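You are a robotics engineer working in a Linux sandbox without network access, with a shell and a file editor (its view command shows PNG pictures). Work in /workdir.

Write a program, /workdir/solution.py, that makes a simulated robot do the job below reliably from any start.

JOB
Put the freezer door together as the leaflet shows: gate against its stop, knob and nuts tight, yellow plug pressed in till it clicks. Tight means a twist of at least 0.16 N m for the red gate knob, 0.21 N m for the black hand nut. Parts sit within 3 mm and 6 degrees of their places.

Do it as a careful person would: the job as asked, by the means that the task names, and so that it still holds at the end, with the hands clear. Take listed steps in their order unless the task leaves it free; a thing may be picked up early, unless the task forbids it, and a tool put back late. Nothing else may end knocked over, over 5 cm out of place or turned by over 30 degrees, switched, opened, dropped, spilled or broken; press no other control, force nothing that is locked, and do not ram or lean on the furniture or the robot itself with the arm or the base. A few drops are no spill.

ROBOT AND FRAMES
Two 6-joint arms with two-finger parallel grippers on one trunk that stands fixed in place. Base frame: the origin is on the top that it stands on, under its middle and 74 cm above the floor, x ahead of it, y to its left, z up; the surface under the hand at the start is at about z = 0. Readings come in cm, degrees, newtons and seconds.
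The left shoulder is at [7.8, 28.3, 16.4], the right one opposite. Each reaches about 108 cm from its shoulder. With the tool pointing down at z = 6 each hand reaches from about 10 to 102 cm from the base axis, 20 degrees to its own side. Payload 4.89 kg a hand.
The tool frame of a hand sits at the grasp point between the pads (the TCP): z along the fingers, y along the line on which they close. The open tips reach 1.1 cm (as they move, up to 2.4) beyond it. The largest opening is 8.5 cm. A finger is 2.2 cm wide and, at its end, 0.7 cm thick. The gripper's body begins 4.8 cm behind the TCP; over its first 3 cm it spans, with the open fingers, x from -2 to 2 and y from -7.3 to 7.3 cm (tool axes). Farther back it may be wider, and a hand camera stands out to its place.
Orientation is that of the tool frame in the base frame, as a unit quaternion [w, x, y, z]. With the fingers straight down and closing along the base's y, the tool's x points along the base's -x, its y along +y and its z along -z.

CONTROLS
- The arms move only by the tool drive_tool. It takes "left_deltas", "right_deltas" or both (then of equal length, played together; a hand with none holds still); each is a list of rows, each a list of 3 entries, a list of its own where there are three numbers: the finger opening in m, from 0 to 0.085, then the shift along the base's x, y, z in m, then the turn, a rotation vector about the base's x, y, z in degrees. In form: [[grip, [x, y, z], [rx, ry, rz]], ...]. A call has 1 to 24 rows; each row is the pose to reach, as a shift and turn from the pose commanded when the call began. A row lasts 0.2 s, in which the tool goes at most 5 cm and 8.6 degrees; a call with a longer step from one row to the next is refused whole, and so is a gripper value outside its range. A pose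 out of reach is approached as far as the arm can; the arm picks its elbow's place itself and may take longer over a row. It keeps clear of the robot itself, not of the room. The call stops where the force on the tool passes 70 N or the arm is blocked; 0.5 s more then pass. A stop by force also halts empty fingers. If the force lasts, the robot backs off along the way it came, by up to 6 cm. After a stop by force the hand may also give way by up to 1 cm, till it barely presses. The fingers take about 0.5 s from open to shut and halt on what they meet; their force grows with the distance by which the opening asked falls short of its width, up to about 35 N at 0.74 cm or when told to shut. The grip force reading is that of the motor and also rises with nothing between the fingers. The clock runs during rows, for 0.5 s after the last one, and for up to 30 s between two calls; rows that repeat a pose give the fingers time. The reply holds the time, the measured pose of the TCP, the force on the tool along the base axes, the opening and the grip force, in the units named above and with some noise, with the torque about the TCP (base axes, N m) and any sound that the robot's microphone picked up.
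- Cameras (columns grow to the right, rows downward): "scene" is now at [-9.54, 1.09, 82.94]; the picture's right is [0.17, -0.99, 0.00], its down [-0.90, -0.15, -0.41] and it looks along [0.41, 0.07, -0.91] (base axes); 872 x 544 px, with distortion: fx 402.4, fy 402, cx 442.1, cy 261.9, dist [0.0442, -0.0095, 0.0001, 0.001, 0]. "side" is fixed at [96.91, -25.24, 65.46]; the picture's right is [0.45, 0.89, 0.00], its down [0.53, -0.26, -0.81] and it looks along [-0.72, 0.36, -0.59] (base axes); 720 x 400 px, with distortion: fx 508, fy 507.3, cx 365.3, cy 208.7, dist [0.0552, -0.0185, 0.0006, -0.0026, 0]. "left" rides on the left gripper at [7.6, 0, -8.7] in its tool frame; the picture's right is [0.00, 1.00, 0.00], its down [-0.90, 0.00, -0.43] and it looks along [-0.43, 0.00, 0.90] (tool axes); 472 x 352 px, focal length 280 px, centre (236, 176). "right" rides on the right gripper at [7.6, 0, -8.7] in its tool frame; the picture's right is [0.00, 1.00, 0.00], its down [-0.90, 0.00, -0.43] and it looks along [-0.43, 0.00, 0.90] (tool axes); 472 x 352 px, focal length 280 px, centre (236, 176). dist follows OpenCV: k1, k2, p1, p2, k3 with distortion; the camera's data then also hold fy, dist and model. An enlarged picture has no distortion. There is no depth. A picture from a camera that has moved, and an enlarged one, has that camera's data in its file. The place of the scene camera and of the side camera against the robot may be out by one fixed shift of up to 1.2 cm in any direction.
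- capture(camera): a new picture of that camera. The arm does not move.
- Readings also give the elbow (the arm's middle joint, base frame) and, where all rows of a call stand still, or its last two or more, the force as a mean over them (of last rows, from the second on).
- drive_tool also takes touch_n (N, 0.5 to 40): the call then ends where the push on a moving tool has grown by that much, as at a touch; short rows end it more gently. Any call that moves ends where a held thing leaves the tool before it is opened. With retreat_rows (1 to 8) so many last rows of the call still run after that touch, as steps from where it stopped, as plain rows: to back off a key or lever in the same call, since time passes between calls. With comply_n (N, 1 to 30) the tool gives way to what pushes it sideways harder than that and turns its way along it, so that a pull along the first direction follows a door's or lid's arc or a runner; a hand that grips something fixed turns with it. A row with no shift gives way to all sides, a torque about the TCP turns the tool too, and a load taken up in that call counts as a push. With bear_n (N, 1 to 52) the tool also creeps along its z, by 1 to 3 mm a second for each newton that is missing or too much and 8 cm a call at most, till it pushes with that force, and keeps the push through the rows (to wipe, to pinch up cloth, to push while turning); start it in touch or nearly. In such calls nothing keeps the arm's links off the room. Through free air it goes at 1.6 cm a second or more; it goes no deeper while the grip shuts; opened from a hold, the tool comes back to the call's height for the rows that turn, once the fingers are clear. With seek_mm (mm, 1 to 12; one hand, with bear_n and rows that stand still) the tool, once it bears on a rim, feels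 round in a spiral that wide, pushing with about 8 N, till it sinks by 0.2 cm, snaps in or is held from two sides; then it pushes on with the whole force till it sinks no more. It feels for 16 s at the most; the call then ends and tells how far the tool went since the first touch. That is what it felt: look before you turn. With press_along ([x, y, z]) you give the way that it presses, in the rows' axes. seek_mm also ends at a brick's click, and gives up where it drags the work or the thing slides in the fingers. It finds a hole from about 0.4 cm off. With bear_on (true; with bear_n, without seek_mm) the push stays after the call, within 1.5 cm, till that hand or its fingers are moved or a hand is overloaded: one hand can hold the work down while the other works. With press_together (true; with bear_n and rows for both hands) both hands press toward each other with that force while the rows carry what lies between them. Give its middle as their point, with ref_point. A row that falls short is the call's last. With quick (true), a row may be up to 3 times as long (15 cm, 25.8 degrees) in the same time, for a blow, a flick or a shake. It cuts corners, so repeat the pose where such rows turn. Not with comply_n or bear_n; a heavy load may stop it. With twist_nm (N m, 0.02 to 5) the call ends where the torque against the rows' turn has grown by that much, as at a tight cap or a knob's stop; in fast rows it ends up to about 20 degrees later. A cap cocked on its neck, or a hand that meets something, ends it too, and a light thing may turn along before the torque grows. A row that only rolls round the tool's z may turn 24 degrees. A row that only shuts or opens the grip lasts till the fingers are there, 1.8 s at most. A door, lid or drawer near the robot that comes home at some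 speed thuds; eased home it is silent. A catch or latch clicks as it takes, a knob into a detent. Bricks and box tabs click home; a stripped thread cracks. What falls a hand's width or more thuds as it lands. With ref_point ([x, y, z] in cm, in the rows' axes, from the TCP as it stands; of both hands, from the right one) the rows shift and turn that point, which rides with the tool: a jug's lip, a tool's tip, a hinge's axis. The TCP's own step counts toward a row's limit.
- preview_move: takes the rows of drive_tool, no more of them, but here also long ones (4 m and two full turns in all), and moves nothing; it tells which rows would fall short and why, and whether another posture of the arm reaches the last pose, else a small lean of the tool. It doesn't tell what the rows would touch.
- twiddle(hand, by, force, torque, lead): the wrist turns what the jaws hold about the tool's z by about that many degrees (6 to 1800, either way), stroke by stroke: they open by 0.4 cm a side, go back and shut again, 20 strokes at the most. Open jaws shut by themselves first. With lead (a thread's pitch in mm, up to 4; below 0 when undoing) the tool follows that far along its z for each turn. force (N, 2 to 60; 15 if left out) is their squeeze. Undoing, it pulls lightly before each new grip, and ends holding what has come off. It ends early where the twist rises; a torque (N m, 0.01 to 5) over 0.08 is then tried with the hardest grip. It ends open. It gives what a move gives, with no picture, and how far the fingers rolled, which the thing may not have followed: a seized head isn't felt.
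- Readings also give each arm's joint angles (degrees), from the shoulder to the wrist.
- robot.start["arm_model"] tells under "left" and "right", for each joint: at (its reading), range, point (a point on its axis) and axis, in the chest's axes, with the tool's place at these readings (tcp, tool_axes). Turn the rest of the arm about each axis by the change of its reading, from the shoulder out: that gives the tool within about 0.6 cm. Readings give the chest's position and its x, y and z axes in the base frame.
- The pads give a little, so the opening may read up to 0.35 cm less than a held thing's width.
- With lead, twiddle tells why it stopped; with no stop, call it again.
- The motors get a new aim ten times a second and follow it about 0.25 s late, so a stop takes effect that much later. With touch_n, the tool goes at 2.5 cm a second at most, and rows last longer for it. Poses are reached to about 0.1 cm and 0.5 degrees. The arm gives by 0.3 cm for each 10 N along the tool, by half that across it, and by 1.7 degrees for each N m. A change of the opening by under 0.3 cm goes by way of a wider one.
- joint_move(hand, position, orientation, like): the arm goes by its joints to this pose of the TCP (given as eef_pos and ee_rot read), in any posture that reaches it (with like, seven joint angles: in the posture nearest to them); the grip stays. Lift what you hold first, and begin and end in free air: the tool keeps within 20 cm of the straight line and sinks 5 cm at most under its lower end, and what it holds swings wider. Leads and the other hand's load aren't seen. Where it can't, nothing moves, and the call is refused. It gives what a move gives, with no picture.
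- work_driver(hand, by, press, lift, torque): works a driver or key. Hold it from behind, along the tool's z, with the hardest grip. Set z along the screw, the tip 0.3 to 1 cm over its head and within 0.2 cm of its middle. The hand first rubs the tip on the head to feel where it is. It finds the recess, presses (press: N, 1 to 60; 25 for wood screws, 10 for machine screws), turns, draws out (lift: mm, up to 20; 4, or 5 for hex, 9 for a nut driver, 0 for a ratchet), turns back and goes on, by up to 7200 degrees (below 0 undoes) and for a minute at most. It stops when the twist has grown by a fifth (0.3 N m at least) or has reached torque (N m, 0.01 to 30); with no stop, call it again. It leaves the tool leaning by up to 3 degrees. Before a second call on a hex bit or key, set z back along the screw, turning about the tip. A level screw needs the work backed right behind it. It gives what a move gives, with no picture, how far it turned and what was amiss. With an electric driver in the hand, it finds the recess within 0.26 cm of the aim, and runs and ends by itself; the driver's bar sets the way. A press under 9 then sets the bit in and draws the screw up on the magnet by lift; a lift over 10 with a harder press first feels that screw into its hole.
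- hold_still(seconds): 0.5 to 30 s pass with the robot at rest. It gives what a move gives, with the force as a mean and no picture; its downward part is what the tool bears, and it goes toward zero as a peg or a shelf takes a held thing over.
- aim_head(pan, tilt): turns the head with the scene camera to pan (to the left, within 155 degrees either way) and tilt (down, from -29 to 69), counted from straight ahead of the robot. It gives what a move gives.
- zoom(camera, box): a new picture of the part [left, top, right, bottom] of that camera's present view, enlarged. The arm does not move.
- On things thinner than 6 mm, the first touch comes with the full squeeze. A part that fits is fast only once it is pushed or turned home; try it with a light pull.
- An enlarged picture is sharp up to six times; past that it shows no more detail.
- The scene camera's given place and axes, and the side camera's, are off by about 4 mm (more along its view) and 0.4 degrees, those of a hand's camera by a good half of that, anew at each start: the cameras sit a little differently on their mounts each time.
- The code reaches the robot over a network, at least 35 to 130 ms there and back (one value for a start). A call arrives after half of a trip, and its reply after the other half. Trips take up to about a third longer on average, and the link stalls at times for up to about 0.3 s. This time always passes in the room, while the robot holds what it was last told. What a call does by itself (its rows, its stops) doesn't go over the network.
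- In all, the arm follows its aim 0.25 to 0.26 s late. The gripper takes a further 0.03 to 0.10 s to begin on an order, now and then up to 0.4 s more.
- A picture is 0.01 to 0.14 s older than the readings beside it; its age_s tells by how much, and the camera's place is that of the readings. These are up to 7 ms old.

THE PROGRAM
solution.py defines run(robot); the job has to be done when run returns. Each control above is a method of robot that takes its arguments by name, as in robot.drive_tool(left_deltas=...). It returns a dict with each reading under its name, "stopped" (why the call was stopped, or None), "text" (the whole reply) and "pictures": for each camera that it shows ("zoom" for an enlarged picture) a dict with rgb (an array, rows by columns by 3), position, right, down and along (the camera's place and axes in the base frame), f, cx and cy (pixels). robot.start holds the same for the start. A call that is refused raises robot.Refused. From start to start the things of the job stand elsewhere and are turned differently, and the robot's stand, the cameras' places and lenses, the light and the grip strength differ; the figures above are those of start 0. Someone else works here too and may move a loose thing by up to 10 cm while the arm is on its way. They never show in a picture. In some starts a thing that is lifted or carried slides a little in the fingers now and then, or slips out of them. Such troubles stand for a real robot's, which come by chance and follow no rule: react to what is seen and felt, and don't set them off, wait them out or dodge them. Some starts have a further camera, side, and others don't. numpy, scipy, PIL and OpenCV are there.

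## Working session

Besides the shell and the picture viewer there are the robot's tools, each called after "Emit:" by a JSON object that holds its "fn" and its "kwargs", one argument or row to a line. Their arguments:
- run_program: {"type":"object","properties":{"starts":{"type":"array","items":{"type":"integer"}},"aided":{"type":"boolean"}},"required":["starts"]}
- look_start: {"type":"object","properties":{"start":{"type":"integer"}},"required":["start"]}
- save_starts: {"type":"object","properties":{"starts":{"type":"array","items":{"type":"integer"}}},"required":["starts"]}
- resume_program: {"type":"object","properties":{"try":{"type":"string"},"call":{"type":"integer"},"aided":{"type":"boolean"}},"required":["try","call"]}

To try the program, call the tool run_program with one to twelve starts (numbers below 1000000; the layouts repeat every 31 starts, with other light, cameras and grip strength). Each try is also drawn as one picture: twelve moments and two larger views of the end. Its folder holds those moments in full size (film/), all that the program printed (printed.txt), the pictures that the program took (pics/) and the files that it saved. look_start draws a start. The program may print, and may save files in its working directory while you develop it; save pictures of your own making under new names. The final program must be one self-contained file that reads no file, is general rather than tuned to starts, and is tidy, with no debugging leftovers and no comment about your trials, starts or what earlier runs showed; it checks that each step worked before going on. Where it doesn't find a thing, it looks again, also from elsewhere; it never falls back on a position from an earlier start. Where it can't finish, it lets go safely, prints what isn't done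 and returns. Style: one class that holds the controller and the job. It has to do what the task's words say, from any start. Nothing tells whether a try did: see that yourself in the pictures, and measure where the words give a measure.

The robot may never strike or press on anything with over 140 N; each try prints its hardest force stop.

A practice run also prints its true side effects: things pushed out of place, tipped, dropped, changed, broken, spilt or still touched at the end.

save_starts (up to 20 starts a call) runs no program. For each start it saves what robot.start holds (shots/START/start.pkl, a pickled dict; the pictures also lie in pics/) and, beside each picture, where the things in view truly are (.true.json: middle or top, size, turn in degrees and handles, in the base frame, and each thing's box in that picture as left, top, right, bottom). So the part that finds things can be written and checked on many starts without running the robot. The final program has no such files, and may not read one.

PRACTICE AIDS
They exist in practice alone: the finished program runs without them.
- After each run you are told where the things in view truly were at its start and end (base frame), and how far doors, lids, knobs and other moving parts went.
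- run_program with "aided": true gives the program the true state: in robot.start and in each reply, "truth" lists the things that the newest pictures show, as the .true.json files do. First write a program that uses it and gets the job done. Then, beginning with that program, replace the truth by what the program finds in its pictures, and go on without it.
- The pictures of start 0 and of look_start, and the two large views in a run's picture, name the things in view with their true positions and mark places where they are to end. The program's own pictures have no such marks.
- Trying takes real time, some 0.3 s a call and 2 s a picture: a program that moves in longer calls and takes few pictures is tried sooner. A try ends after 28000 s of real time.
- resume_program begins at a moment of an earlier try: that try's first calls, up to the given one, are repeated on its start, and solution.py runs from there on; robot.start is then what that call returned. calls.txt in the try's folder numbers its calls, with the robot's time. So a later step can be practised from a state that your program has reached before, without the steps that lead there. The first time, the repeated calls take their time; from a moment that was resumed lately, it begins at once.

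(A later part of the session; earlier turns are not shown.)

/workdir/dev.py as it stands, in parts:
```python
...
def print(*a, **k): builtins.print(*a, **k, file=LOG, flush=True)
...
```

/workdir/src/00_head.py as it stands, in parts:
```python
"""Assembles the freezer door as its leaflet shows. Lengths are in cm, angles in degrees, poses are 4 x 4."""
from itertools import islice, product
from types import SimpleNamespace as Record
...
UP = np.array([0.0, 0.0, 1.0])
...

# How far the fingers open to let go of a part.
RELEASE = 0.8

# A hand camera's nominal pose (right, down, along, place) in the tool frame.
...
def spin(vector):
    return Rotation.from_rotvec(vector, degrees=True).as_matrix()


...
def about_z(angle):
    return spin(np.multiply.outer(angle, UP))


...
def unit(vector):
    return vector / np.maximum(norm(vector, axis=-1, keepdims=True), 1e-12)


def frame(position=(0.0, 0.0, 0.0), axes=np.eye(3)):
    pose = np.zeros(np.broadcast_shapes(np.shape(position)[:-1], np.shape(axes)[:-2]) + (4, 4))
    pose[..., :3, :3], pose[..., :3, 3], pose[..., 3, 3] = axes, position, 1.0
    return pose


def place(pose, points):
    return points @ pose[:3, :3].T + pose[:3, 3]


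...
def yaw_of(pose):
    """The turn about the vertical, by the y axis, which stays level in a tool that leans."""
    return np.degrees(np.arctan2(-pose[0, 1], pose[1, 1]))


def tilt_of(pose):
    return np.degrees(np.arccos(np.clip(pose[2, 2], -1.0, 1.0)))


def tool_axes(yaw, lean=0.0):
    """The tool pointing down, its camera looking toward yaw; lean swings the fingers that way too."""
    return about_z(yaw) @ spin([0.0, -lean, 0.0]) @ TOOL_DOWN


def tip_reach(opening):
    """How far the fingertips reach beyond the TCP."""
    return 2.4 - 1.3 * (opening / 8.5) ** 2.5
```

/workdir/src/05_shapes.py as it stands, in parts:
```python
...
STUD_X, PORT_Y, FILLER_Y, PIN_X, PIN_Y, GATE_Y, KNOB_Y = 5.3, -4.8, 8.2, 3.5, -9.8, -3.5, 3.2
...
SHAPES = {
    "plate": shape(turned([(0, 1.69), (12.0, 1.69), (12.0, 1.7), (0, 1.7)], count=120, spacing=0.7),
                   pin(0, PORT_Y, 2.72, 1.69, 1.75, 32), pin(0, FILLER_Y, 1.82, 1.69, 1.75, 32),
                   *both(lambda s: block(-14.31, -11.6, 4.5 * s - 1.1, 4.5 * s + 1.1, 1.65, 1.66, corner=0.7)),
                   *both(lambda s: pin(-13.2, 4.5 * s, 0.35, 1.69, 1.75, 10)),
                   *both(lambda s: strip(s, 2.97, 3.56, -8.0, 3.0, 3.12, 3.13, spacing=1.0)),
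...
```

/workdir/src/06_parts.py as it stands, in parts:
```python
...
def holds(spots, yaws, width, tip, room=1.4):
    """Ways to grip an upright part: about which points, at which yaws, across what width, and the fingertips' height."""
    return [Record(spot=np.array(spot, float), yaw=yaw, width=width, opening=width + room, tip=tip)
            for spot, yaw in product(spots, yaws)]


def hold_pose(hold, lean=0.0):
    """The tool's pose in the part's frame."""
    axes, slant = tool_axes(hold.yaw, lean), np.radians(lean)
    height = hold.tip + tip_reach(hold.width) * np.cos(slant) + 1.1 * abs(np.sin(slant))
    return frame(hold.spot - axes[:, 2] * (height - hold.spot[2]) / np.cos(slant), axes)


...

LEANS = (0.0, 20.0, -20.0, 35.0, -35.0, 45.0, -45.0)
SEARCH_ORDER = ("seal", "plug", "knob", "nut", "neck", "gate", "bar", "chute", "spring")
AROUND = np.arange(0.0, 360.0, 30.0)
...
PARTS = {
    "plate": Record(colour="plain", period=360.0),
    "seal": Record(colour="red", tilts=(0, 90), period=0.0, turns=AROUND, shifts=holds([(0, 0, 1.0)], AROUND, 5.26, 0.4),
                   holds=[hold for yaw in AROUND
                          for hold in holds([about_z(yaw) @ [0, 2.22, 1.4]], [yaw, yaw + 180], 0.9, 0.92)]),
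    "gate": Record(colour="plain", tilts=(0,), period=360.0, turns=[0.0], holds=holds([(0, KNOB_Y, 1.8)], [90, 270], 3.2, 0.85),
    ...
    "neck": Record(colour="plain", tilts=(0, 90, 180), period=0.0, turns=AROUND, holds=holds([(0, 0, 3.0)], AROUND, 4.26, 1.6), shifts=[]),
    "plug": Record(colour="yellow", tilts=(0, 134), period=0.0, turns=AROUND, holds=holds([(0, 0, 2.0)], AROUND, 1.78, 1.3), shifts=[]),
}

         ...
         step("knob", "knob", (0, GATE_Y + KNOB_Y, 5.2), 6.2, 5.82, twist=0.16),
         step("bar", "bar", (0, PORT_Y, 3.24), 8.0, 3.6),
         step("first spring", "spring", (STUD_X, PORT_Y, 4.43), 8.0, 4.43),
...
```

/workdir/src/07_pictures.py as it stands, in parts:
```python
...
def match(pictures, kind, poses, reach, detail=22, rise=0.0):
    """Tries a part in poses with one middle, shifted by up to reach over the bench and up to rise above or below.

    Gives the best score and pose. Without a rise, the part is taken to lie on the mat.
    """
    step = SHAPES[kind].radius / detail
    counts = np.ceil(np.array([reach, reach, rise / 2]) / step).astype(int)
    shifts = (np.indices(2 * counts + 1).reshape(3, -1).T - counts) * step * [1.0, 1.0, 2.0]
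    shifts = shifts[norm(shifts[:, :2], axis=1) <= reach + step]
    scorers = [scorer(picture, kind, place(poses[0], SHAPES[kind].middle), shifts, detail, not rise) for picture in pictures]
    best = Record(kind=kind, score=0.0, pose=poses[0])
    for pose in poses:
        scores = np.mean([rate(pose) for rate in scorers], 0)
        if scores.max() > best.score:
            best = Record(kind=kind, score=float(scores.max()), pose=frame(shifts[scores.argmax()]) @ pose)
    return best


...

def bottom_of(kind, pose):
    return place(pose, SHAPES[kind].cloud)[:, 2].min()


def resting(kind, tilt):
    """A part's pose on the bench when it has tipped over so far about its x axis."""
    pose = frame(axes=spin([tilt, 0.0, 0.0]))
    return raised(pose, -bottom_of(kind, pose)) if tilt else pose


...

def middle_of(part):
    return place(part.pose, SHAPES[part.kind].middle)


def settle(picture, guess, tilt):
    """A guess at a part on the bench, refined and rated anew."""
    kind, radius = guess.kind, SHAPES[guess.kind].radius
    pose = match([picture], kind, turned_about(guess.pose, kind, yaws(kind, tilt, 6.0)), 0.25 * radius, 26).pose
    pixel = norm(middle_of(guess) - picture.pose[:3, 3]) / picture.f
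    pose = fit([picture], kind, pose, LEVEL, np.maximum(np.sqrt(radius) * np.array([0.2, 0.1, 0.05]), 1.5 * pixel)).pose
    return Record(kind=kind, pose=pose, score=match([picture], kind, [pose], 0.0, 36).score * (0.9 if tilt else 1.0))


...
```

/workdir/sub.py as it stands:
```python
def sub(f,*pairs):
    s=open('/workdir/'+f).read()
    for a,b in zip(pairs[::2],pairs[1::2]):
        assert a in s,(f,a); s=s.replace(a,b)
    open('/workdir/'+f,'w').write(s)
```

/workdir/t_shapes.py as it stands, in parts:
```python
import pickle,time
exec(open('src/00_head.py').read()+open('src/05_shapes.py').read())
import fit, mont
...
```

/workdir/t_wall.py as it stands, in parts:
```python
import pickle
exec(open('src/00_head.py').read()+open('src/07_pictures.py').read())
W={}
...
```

```bash
cd /workdir; cat t_drop.py; echo ------; cat t_scene.py; echo ------; cat t_hand.py; echo -----; cat exp_drop.py; echo ----; cat exp_carry.py; ls runs | tr '\n' ' '; cat mont.py; nproc; free -g
```

```text
from lib import *
import mont,os
ims=[]
for d in sys.argv[2:]:
    fs=[f for f in sorted(glob.glob(f'runs/{d}/p*.pkl')) if 'scene' not in f]
    for i in range(0,len(fs),4):
        P=[load(f) for f in fs[i:i+4]]; k=P[0].tag; plate=P[0].plate
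        if sys.argv[1]!='-' and k not in sys.argv[1]: continue
        t=min([t for t in P[-1].truth if t['name'].endswith(k)],key=lambda t:norm(t['centre']-plate[:3,3])-9*(t['centre'][2]>1.2))
        if norm((t['centre']-plate[:3,3])[:2])>15: continue
        P=[without_edges(p,[Record(kind='plate',pose=plate)]) for p in P] if 'E' in os.environ else P; t0=time.time(); R=on_plate(P,k,plate); e=[norm(place(r.pose,SHAPES[k].cloud).min(0)/2+place(r.pose,SHAPES[k].cloud).max(0)/2-t['centre']) for r in R]
        print(d[4:],k,'tilt',t['tilt'],*['| e%.1f t%.0f s%.2f'%(x,tilt_of(r.pose),r.score) for x,r in zip(e,R[:2])],'%.0fs'%(time.time()-t0),flush=True)
------
from lib import *
F=pickle.load(open('scenes.pkl','rb'))
for s in map(int,sys.argv[1:]):
    p=load(F[s]); t0=time.time(); L=offline(s).leaflet; T=[true_pose(t) for t in p.truth]; e=bench_ends(p)
    p=without(p,[Record(kind='leaflet',pose=L)],1.5); o=[]
    for kind in ('plate','seal','plug','knob','nut','neck','gate','bar','chute','spring'):
        t1=time.time(); R=candidates(p,kind,(-7,e[0]+1),(60,e[1]-1)); got=[]
        for k,P in T:
            if k==kind:
                near=[c for c in R if norm((c.pose-P)[:2,3])<2.5 and abs(perr(k,c.pose,P)[1])<(31 if k=='nut' else 10)]; got+=near
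                o.append(f'{kind[:4]} {near[0].score:.2f}' if near else f'{kind} MISSED')
        o[-1]+='/%.2f'%max([c.score for c in R if not any(c is g for g in got)]+[0])
        if got: p=without(p,got,.3)
    print(s,*o,'%.0fs'%(time.time()-t0),flush=True)
------
from lib import *
import mont
rng=np.random.default_rng(0); ims=[]; E={}
for d in sys.argv[1:]:
    M={}; out=[]
    for h in HANDS:
        P=[load(f) for f in sorted(glob.glob(f'{d}/p*_{h}_plate.pkl'))]; t0=time.time()
        T=[true_pose(t)[1] for t in P[0].truth if 'plate' in t['name']][0]
        g=frame([*rng.uniform(-1.5,1.5,2),0])@T@frame(axes=about_z(rng.uniform(-3,3)))
        g=match(P[1],mat_tone(P[1]),'plate',turned_about(g,'plate',np.arange(-6,7,2)),3.0,50)
        r=fit(P,'plate',g.pose,LEVEL,(.9,.5,.25,.12,.07),[.4,.4,.4,.5,.5,.5]); M[h]=r.mount
        e=perr('plate',r.pose,T); print(d[5:],h[0],len(P),'%.2f'%g.score,e[0],'%.2f'%e[1],'mount',r.mount[:3,3],rotvec(r.mount[:3,:3]),'seen %.2f agree %.2f %.1fs'%(r.seen,r.agree,time.time()-t0))
    for f in sorted(glob.glob(f'{d}/p*.pkl')):
        p=load(f); k=p.tag
        if k in('plate','parked','start'): continue
        p.pose=p.pose@M[p.cam]; T=min([true_pose(t)[1] for t in p.truth if t['name'].endswith(k)],key=lambda T:norm(project(p,T[:3,3])-[236,176]))
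        c=candidates(p,k,T[:2,3]-9,T[:2,3]+9); c=[x for x in c if norm((x.pose-T)[:2,3])<3] 
        if not c: out.append(k+' MISSED'); ims.append(draw(p,[])); continue
        r=fit([p],k,c[0].pose,LEVEL,(.15,.07)); e=perr(k,r.pose,T); E.setdefault(k,[]).append([*(p.tools[p.cam][:2,:2].T@e[0]),e[1],c[0].score,r.agree])
        if norm(e[0])>.12 or abs(e[1])>(4 if k=='nut' else 1.5) or c[0].score<.4: out.append(f'{k} {e[0]} {e[1]:.1f} s{c[0].score:.2f}'); ims.append(draw(p,[r]))
    if out: print('   ',*out)
for k,v in E.items(): v=np.array(v); print(k,len(v),'mean',v.mean(0),'sd',v.std(0)[:3],'min',v.min(0)[3:])
if ims: mont.mont(ims[:12],'/tmp/m.png',4)
-----
class Drop(Dev):
    saving=False
    def keep(self,p,cam,**k): return super().keep(p,cam,**k) if self.saving or cam=='scene' else p
    def trace(self,what,*a):
        if what in('dropped','TROUBLE'): super().trace(what,*a)
def run(robot):
    d=Drop(robot); d.survey(); rng=np.random.default_rng(int(abs(d.plate[0,3]*1000)))
    order=[STEPS[i] for i in rng.permutation([0,1,2,3,4,6,8,9,10])[:7]]
    for st in order:
        try:
            d.tag=st.kind; d.fetch(st); h=d.load.hand
            tool=d.seating(st,h,d.load.hold,d.load.grip,-9)[0]
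            if tool is None: tool=frame((d.plate@st.seat)[:3,3]+3*UP,tool_axes(0.))
            u=rng.random()
            off=rng.normal(size=3)*[.3,.3,0] if u<.3 else d.plate[:3,3]-(tool@d.load.grip)[:3,3]*[1,1,0]+about_z(rng.uniform(0,360))[:,0]*13*np.sqrt(rng.random())
            d.travel(h,d.above(frame(off)@tool)); d.load=None; d.grip(h,8.5); d.call('hold_still',seconds=1.5)
            d.saving=True; d.look_round(h); d.saving=False
            print(st.kind,d.count,[(place(inv(d.plate),np.array(t['centre'])).round(1),t['tilt']) for t in d.truths() if t['name'].endswith(st.kind)])
        except RuntimeError as e:
            d.trace('TROUBLE',st.name,e); d.recover(); d.saving=False
            if d.load is not None: break
----
class Carry(Dev):
    base=None; phase=''
    def keep(self,p,cam,**k): return super().keep(p,cam,**k) if self.load is not None else p
    def rel(self):
        k=self.load.kind; T=[t for t in self.truths() if t['name'].endswith(k)]; m=place(self.held().pose,SHAPES[k].middle)
        t=min(T,key=lambda t:norm(t['centre']-m)); H=self.pose(self.load.hand)
        return np.r_[place(inv(H),np.array(t['centre'])),t['tilt'],wrap(t['yaw']-yaw_of(H))]
    def call(self,control,**k):
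        r=super().call(control,**k)
        if self.load is not None and 'left_eef_pos' in r and control=='drive_tool':
            now=self.rel()
            if self.base is None: self.base=now
            d=now-self.base; d[4]=wrap(d[4]) if PARTS[self.load.kind].period else 0
            if norm(d[:3])>.17 or abs(d[3])>4 or abs(d[4])>4: print('  SLIDE',self.load.kind,self.phase,'t%.1f'%(r['time_s']-self.tlift),'z%.1f'%self.pose(self.load.hand)[2,3],d,self.count); self.base=now
        return r
    def trace(self,what,*a):
        if what=='gripped': self.base=self.rel(); self.tlift=self.state['time_s']; self.phase='lift'
        if what in('dropped','TROUBLE'): super().trace(what,*a)
    def pick(self,way,part): return DoorAssembler.pick(self,way,part)
def run(robot):
    d=Carry(robot); d.survey(); n=0
    for st in STEPS+STEPS[:9]:
        try:
            d.tag=st.kind; d.fetch(st); h=d.load.hand; home=frame([0,0,0])@d.held().pose; home[2,3]=0; d.phase='out'
            tool=d.seating(st,h,d.load.hold,d.load.grip,-.9)[0]; d.travel(h,d.above(tool),[tool]); d.hand_picture(h); d.phase='down'
            d.move(h,raised(d.above(tool),-2),stride=.5); d.move(h,d.above(tool),stride=.5); d.phase='back'
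            d.measure_load=lambda p:None
            d.set_down(home); d.loose.append(d.loose.pop(0)); n+=1; d.balked=[]
        except RuntimeError as e:
            d.trace('TROUBLE',st.name,d.phase,e); d.recover()
            if d.load is not None: break
    builtins.print('cycles',n)
001_start0 004_start0 005_start0 006_start0 007_start0 008_start0 009_start0 010_start0 011_start0 012_start0 013_start0 014_start0 015_start0 016_start0 017_start0 018_start0 019_start0 020_start0 021_start0 022_start14 022_start19 022_start2 023_start0 023_start1 023_start3 023_start4 023_start5 023_start6 023_start7 023_start8 023_start9 024_start10 024_start11 024_start12 024_start13 024_start15 024_start16 024_start17 024_start18 024_start2 024_start20 025_start0 025_start1 025_start3 025_start4 025_start5 026_start1 026_start10 026_start11 026_start12 026_start2 026_start3 026_start6 026_start7 026_start8 026_start9 027_start12 027_start13 027_start14 027_start15 027_start16 027_start17 027_start18 027_start4 027_start5 027_start9 028_start0 028_start10 028_start18 028_start20 028_start3 028_start6 028_start7 028_start8 import sys,cv2,numpy as np
def mont(files,out,cols=2,w=None):
    ims=[cv2.imread(f) if isinstance(f,str) else f for f in files]
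    if w: ims=[cv2.resize(i,(w,int(i.shape[0]*w/i.shape[1])),interpolation=cv2.INTER_AREA if w<i.shape[1] else cv2.INTER_CUBIC) for i in ims]
    H=max(i.shape[0] for i in ims);W=max(i.shape[1] for i in ims)
    rows=(len(ims)+cols-1)//cols
    o=np.zeros((rows*H,cols*W,3),np.uint8)
    for k,i in enumerate(ims):
        o[k//cols*H:k//cols*H+i.shape[0],k%cols*W:k%cols*W+i.shape[1]]=i
    cv2.imwrite(out,o)
if __name__=='__main__':
    mont(sys.argv[4:],sys.argv[1],int(sys.argv[2]),int(sys.argv[3]))
2
               total        used        free      shared  buff/cache   available
Mem:               3           0           3           0           0           3
Swap:              0           0           0
```

View /workdir/start0/pics/000_scene.png

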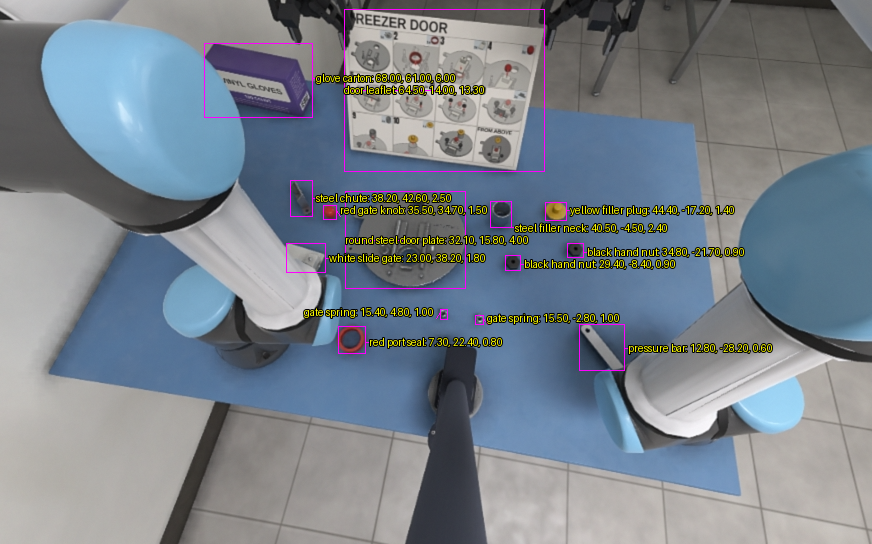

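```bash
cd /workdir; grep -h "short by" runs/02[5-8]*/log.txt | cut -c1-260 | head -8; cat runs/026_start3/log.txt | cut -c1-230 | grep -v "^ *[0-9]* \(plate\|look\|load\)" | head -80
```

```text
   117 drive l {'touch_n': 5.0} t152 [9.63, -28.26, 3.44] yaw-57.6 F [0.9, 0.2, -0.3] M [0.0, 0.01, 0.0] w 3.53 0.0 left hand out of reach, approached as far as the arm can: row 5 (row 5: the arm would meet the robot's body; short by 0.4 cm and 0.0 degrees)
   PREVIEW left hand would fall short: row 1 (row 1: the arm would meet the robot's body; short by 5.5 cm and 0.0 degrees; no clear posture reaches the last pose from here)
   PREVIEW left hand would fall short: row 1 (row 1: the arm would meet the other arm; short by 9.4 cm and 0.0 degrees; no clear posture reaches the last pose from here; it does with the tool turned by [-15.0, 3.0, 0.0] degrees about the base axes)
   PREVIEW right hand would fall short: row 1 (row 1: the arm would meet the robot's body; short by 1.9 cm and 0.0 degrees; no clear posture reaches the last pose from here; it does with the tool turned by [-11.0, 11.0, 0.0] degrees about the base axes)
   PREVIEW left hand would fall short: row 1 (row 1: the arm would meet the robot's body; short by 2.3 cm and 0.0 degrees; no clear posture reaches the last pose from here; it does with the tool turned by [-13.0, -8.0, 0.0] degrees about the base axes)
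   PREVIEW left hand would fall short: row 1 (row 1: the arm would meet the robot's body; short by 1.4 cm and 0.0 degrees; no clear posture reaches the last pose from here; it does with the tool turned by [0.0, 15.0, 0.0] degrees about the base axes)
   PREVIEW right hand would fall short: row 1 (row 1: the arm would meet the robot's body; short by 1.9 cm and 0.0 degrees; no clear posture reaches the last pose from here; it does with the tool turned by [-11.0, 11.0, 0.0] degrees about the base axes)
   PREVIEW left hand would fall short: row 1 (row 1: the arm would meet the robot's body; short by 2.2 cm and 0.0 degrees; no clear posture reaches the last pose from here; it does with the tool turned by [-3.0, -15.0, 0.0] degrees about the base axes)
  42 PICK seal right lean0 w0.9
  47 gripped a0.61 [-0.01  0.01 -0.  ] g39 err[ 0.02 -0.06 -0.  ] yaw0 tilt1
  55 touched [ 0.01 -0.01  0.01] z1.01 [ 0.8  0.9 -0.2]
  59 inspect seal a0.92 v1.00 [ 0.04 -0.06  0.  ] tilt1.5 err[ 0.01 -0.01 -0.02] yaw0 tilt0  t83 real135
  64 PICK gate right lean0 w3.2
  69 gripped a0.78 [-0.02 -0.03  0.  ] g40 err[-0.03 -0.04  0.01] yaw-0 tilt0
  77 touched [0.   0.3  0.04] z2.64 [ 0.  -0.6  0.5]
  78 pushed  [-0.01 -3.41  2.64]
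  82 inspect gate a0.83 v1.00 [-0.02  0.01 -0.13] tilt0.8 err[-0.11 -0.04 -0.  ] yaw1 tilt0  t112 real174
  85 PICK knob left lean0 w2.9
  90 gripped a0.88 [ 0.03 -0.02  0.  ] g40 err[ 0.02  0.01 -0.05] yaw0 tilt0
 100 touched [0.03 0.07 0.61] z5.81 [0.3 0.4 0.6]
 101 pushed  [ 0.02 -0.27  5.89]
(301 F1 g15 M0.00) (600 F1 g15 M0.04) (900 F1 g15 M0.00) (1200 F3 g16 M0.02) (1500 F1 g16 M0.03) (1800 F4 g15 M0.03) (2100 F1 g15 M0.01) (2147 F2 g20 M-0.10)  140 twists  [0.   0.06 0.14 0.12 0.1  0.2  0.23 0.23 0.23 0.27 0.26]
 141 pushed  
 145 inspect knob a0.93 v1.00 [-0.12  0.28 -0.4 ] tilt1.2 err[-0.11  0.06 -0.05] yaw0 tilt0  t233 real353
 148 PICK bar left lean0 w2.2
 153 gripped a0.90 [-0.01 -0.02 -0.  ] g40 err[ 0.01 -0.05 -0.01] yaw-0 tilt0
 166 PICK bar left lean0 w2.2
 171 gripped a0.94 [ 0.01 -0.02  0.  ] g39 err[-0.03 -0.05  0.  ] yaw-0 tilt0
 180 touched [0.01 0.03 0.06] z3.30 [ 0.   0.1 -2.8]
 184 inspect bar a0.89 v1.00 [ 0.07  0.04 -0.16] tilt1.4 err[-0.01 -0.05  0.04] yaw-0 tilt0  t277 real404
 187 PICK spring right lean0 w1.4
 192 gripped a0.65 [ 0.01 -0.03 -0.  ] g40 err[-0.03  0.04 -0.03] yaw0 tilt0
 203 touched [-0.   -0.03 -0.35] z4.08 [ 0.2 -0.5  0.3]
 207 inspect first spring a0.76 v1.00 [-0.1   0.    0.05] tilt0.5 err[ 0.01 -0.03  0.  ] yaw0 tilt0  t307 real444
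 210 PICK spring right lean35 w1.4
 215 gripped a0.80 [ 0.   -0.01  0.  ] g40 err[-0.    0.03 -0.02] yaw0 tilt2
 228 PICK spring right lean0 w1.4
 233 gripped a0.77 [-0.02 -0.01 -0.  ] g40 err[ 0.01 -0.   -0.03] yaw0 tilt0
 242 touched [ 0.    0.1  -0.24] z4.19 [-2.6  0.3  1.2]
 246 inspect second spring a0.71 v1.00 [-0.1   0.15  0.01] tilt2.9 err[-0.15  0.06  0.  ] yaw0 tilt0  t350 real499
 252 PICK nut left lean0 w3.1
 257 gripped a0.83 [-0.02 -0.01 -0.  ] g40 err[ 0.07 -0.03 -0.01] yaw-1 tilt2
 265 touched [-0.02 -0.02  0.7 ] z7.10 [-1.3 -1.1 -4. ]
(300 F3 g19 M0.00) (600 F4 g19 M-0.02) (900 F1 g19 M0.04) (1200 F1 g19 M-0.01) (1500 F1 g18 M-0.02) (1800 F3 g15 M0.05) (2100 F4 g19 M0.00) (2176 F1 g15 M-0.05)  308 twists  [0.   0.03 0.07 0.12 0.12 0.2  0.17 0.23 0.18 0.22 0.18 
 312 inspect first nut a0.64 v1.00 [-0.04  0.07 -0.04] tilt0.9 err[-0.04 -0.05 -0.01] yaw17 tilt0  t475 real737
 315 PICK nut left lean0 w3.1
 320 gripped a0.89 [-0.02 -0.03  0.  ] g39 err[ 0.04 -0.01 -0.01] yaw0 tilt0
 328 touched [-0.03 -0.02  0.8 ] z7.20 [ 0.5 -0.8  0.8]
(300 F1 g16 M0.04) (600 F1 g15 M0.01) (900 F1 g16 M0.01) (1200 F0 g15 M-0.02) (1500 F1 g15 M0.02) (1800 F5 g16 M0.03) (2099 F1 g15 M-0.03) (2166 F1 g16 M-0.04)  371 twists  [0.   0.1  0.09 0.09 0.15 0.15 0.13 0.08 0.19 0.25 0.2  0
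 375 inspect second nut a0.90 v1.00 [-0.02  0.06 -0.08] tilt1.0 err[-0.04 -0.   -0.01] yaw2 tilt0  t593 real955
 378 PICK chute left lean0 w0.3
 383 gripped a0.94 [ 0.02 -0.01 -0.  ] g35 err[ 0.   -0.04 -0.04] yaw0 tilt0
 391 touched [-0.    0.03  1.38] z3.08 [-0.6 -0.3 -1.5]
 392 sought  [-0.05  0.07 -0.  ] z1.70 [-0.4  0.5 -0.4] stopped in row 3 (left hand): it sank and bears again, or is held from
 396 inspect chute a0.78 v0.98 [ 0.12  0.03 -0.14] tilt0.4 err[-0.02  0.   -0.04] yaw-0 tilt0  t620 real994
 401 PICK neck left lean0 w4.3
 406 gripped a0.82 [-0.04 -0.   -0.  ] g39 err[-0.02  0.04  0.01] yaw0 tilt0
 414 touched [ 0.03  0.06 -0.02] z1.03 [-0.4 -0.4 -0.1]
 418 inspect neck a0.86 v1.00 [0.05 0.   0.01] tilt0.5 err[-0.   -0.02 -0.04] yaw0 tilt0  t649 real1034
 422 PICK plug right lean0 w1.8
 427 gripped a0.66 [ 0.01 -0.03  0.  ] g40 err[-0.02  0.05 -0.08] yaw0 tilt0
 437 touched [-0.01  0.03  0.13] z5.34 [-0.2 -0.4  0.5]
   438 drive r {'bear_n': 15.0} t677 [37.63, -8.0, 8.82] yaw24.1 F [-1.6, -2.9, 15.6] M [-0.04, 0.06, 0.01] w 1.76 39.5 heard: snap
 442 inspect plug a0.81 v1.00 [ 0.01  0.09 -0.06] tilt0.5 err[-0.02  0.02 -0.07] yaw0 tilt0 : snap t681 real1085
```

```bash
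cd /workdir; cp -r src old/src_c5a
cat > /tmp/e1.py <<'EOF'
from sub import sub
sub('src/00_head.py',
'from itertools import islice, product','from contextlib import suppress\nfrom itertools import islice, product',
'''# How far the fingers open to let go of a part.
RELEASE = 0.8
''','''# How far the fingers open to let go of a part, and how far the tool may lean away from its camera and toward it.
RELEASE = 0.8
LEAN_RANGE = (-55.0, 35.0)

# What a step raises when it goes wrong, or when a picture shows too little to work with.
SETBACKS = (RuntimeError, ValueError, cv2.error)
''',
'''def tool_axes(''','''def lean_of(tool):
    """How far a tool leans about the line on which it closes."""
    return np.degrees(np.arctan2(-tool[2, 0], -tool[2, 2]))


def tool_axes(''')
sub('src/06_parts.py',
'''def hold_pose(hold, lean=0.0):
    """The tool's pose in the part's frame."""
    axes, slant = tool_axes(hold.yaw, lean), np.radians(lean)
    height = hold.tip + tip_reach(hold.width) * np.cos(slant) + 1.1 * abs(np.sin(slant))
    return frame(hold.spot - axes[:, 2] * (height - hold.spot[2]) / np.cos(slant), axes)
''','''def take(part, hold, lean=0.0):
    """The tool's pose for a hold on a part, and the part's pose in the tool's frame once the fingers have shut.

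    The fingers close along a level line and turn the part to match. Gives None if they would have to turn it far.
    """
    spot, closing = place(part.pose, hold.spot), part.pose[:3, :3] @ tool_axes(hold.yaw)[:, 1]
    if abs(closing[2]) > 0.45:
        return None
    level, slant = unit(closing * [1.0, 1.0, 0.0]), np.radians(lean)
    pose = frame(spot, spin(np.degrees(np.cross(closing, level)))) @ frame(-spot) @ part.pose
    axes = tool_axes(np.degrees(np.arctan2(-level[0], level[1])), lean)
    corner = np.array([1.1 * np.sign(lean), 0.0, tip_reach(hold.width)])
    if tilt_of(pose) < 10.0:
        grasp = UP * (corner[2] + (1.1 * abs(np.sin(slant)) + hold.tip - hold.spot[2]) / np.cos(slant))
    else:
        share = (spot[2] - bottom_of(part.kind, part.pose) - 0.2) / (1.1 * abs(np.sin(slant)) + np.cos(slant))
        grasp = corner - np.clip(share, 0.2, 1.0) * np.array([corner[0], 0.0, 1.0])
    tool = frame(spot - axes @ grasp, axes)
    return Record(kind=part.kind, hold=hold, tool=tool, grip=inv(tool) @ pose, skew=abs(closing[2]))


def bottom_of(kind, pose):
    return place(pose, SHAPES[kind].cloud)[:, 2].min()


def middle_of(part):
    return place(part.pose, SHAPES[part.kind].middle)


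def righted(way):
    """A held part's pose on the bench at the origin, as nearly upright as the grip allows."""
    lean = lean_of(inv(way.grip))
    part = Record(kind=way.kind, pose=frame(axes=tool_axes(way.hold.yaw, np.clip(lean, *LEAN_RANGE))) @ way.grip)
    return frame(-np.r_[middle_of(part)[:2], bottom_of(part.kind, part.pose)]) @ part.pose


def upright(kind, pose):
    """The part as it stands on the bench when it has been let go in this pose."""
    axes = about_z(yaw_of(pose))
    return Record(kind=kind, on_mat=True,
                  pose=frame((place(pose, SHAPES[kind].middle) - axes @ SHAPES[kind].middle) * [1.0, 1.0, 0.0], axes))
''',
'LEANS = (0.0, 20.0, -20.0, 35.0, -35.0, 45.0, -45.0)','LEANS = (0.0, 20.0, -20.0, 35.0, -35.0, -45.0, -55.0)',
'holds=holds([(0, 0, 2.0)], AROUND, 1.78, 1.3), shifts=[])','holds=holds([(0, 0, 2.0)], AROUND, 1.78, 1.3),\n                   shifts=holds([(0, 0, 0.9)], AROUND, 4.8, 0.2))',
'(0, PORT_Y, 3.24), 8.0, 3.6)','(0, PORT_Y, 3.24), 8.0, 4.3)')
sub('src/07_pictures.py',
'''def bottom_of(kind, pose):
    return place(pose, SHAPES[kind].cloud)[:, 2].min()


''','',
'''def middle_of(part):
    return place(part.pose, SHAPES[part.kind].middle)


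''','',
'best = Record(kind=kind, score=0.0, pose=poses[0])','best = Record(kind=kind, score=0.0, pose=poses[0], on_mat=not rise)',
'best = Record(kind=kind, score=float(scores.max()), pose=frame(shifts[scores.argmax()]) @ pose)','best.score, best.pose = float(scores.max()), frame(shifts[scores.argmax()]) @ pose',
'''    return Record(kind=kind, pose=pose, score=match([picture], kind, [pose], 0.0, 36).score * (0.9 if tilt else 1.0))''',
'''    score = match([picture], kind, [pose], 0.0, 36).score * (0.9 if tilt else 1.0)
    return Record(kind=kind, pose=pose, score=score, on_mat=True)''')
EOF
./py /tmp/e1.py
cat > /tmp/t.py <<'EOF'
from lib import *
def hold_pose(hold, lean=0.0):
    axes, slant = tool_axes(hold.yaw, lean), np.radians(lean)
    height = hold.tip + tip_reach(hold.width) * np.cos(slant) + 1.1 * abs(np.sin(slant))
    return frame(hold.spot - axes[:, 2] * (height - hold.spot[2]) / np.cos(slant), axes)
for k in SEARCH_ORDER:
  for l in (0,20,-35):
    h=PARTS[k].holds[1]; P=frame((3,4,0),about_z(33.)); w=take(Record(kind=k,pose=P),h,l)
    print(k,l,np.abs(w.tool-P@hold_pose(h,l)).max().round(4),lean_of(w.tool).round(1),lean_of(inv(w.grip)).round(1),tilt_of(righted(w)).round(1), end=' | ')
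  print()
for l in (0,20,-20):
  w=take(Record(kind='spring',pose=resting('spring',90)),PARTS['spring'].holds[3],l)
  print(l,[place(w.tool,np.array([s*1.1,0,tip_reach(1.44)])) for s in (1,-1)],lean_of(inv(w.grip)),tilt_of(righted(w)))
EOF
./py /tmp/t.py
```

```text
seal 0 0.0 -0.0 0.0 0.0 | seal 20 0.0 20.0 20.0 0.0 | seal -35 0.0 -35.0 -35.0 0.0 | 
plug 0 0.0 -0.0 0.0 0.0 | plug 20 0.0 20.0 20.0 0.0 | plug -35 0.0 -35.0 -35.0 0.0 | 
knob 0 0.0 -0.0 0.0 0.0 | knob 20 0.0 20.0 20.0 0.0 | knob -35 0.0 -35.0 -35.0 0.0 | 
nut 0 0.0 -0.0 0.0 0.0 | nut 20 0.0 20.0 20.0 0.0 | nut -35 0.0 -35.0 -35.0 0.0 | 
neck 0 0.0 -0.0 0.0 0.0 | neck 20 0.0 20.0 20.0 0.0 | neck -35 0.0 -35.0 -35.0 0.0 | 
gate 0 0.0 -0.0 0.0 0.0 | gate 20 0.0 20.0 20.0 0.0 | gate -35 0.0 -35.0 -35.0 0.0 | 
bar 0 0.0 -0.0 0.0 0.0 | bar 20 0.0 20.0 20.0 0.0 | bar -35 0.0 -35.0 -35.0 0.0 | 
chute 0 0.0 -0.0 0.0 0.0 | chute 20 0.0 20.0 20.0 0.0 | chute -35 0.0 -35.0 -35.0 0.0 | 
spring 0 0.0 -0.0 0.0 0.0 | spring 20 0.0 20.0 20.0 0.0 | spring -35 0.0 -35.0 -35.0 0.0 | 
0 [array([-0. , -2.3,  0.2]), array([ 0. , -0.1,  0.2])] -89.99999999999999 34.999999999999986
20 [array([-0.  , -1.47,  0.2 ]), array([0.  , 0.6 , 0.95])] -70.0 14.99999999999997
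-20 [array([-0.  , -3.  ,  0.95]), array([ 0.  , -0.93,  0.2 ])] -109.99999999999999 54.99999999999998
```

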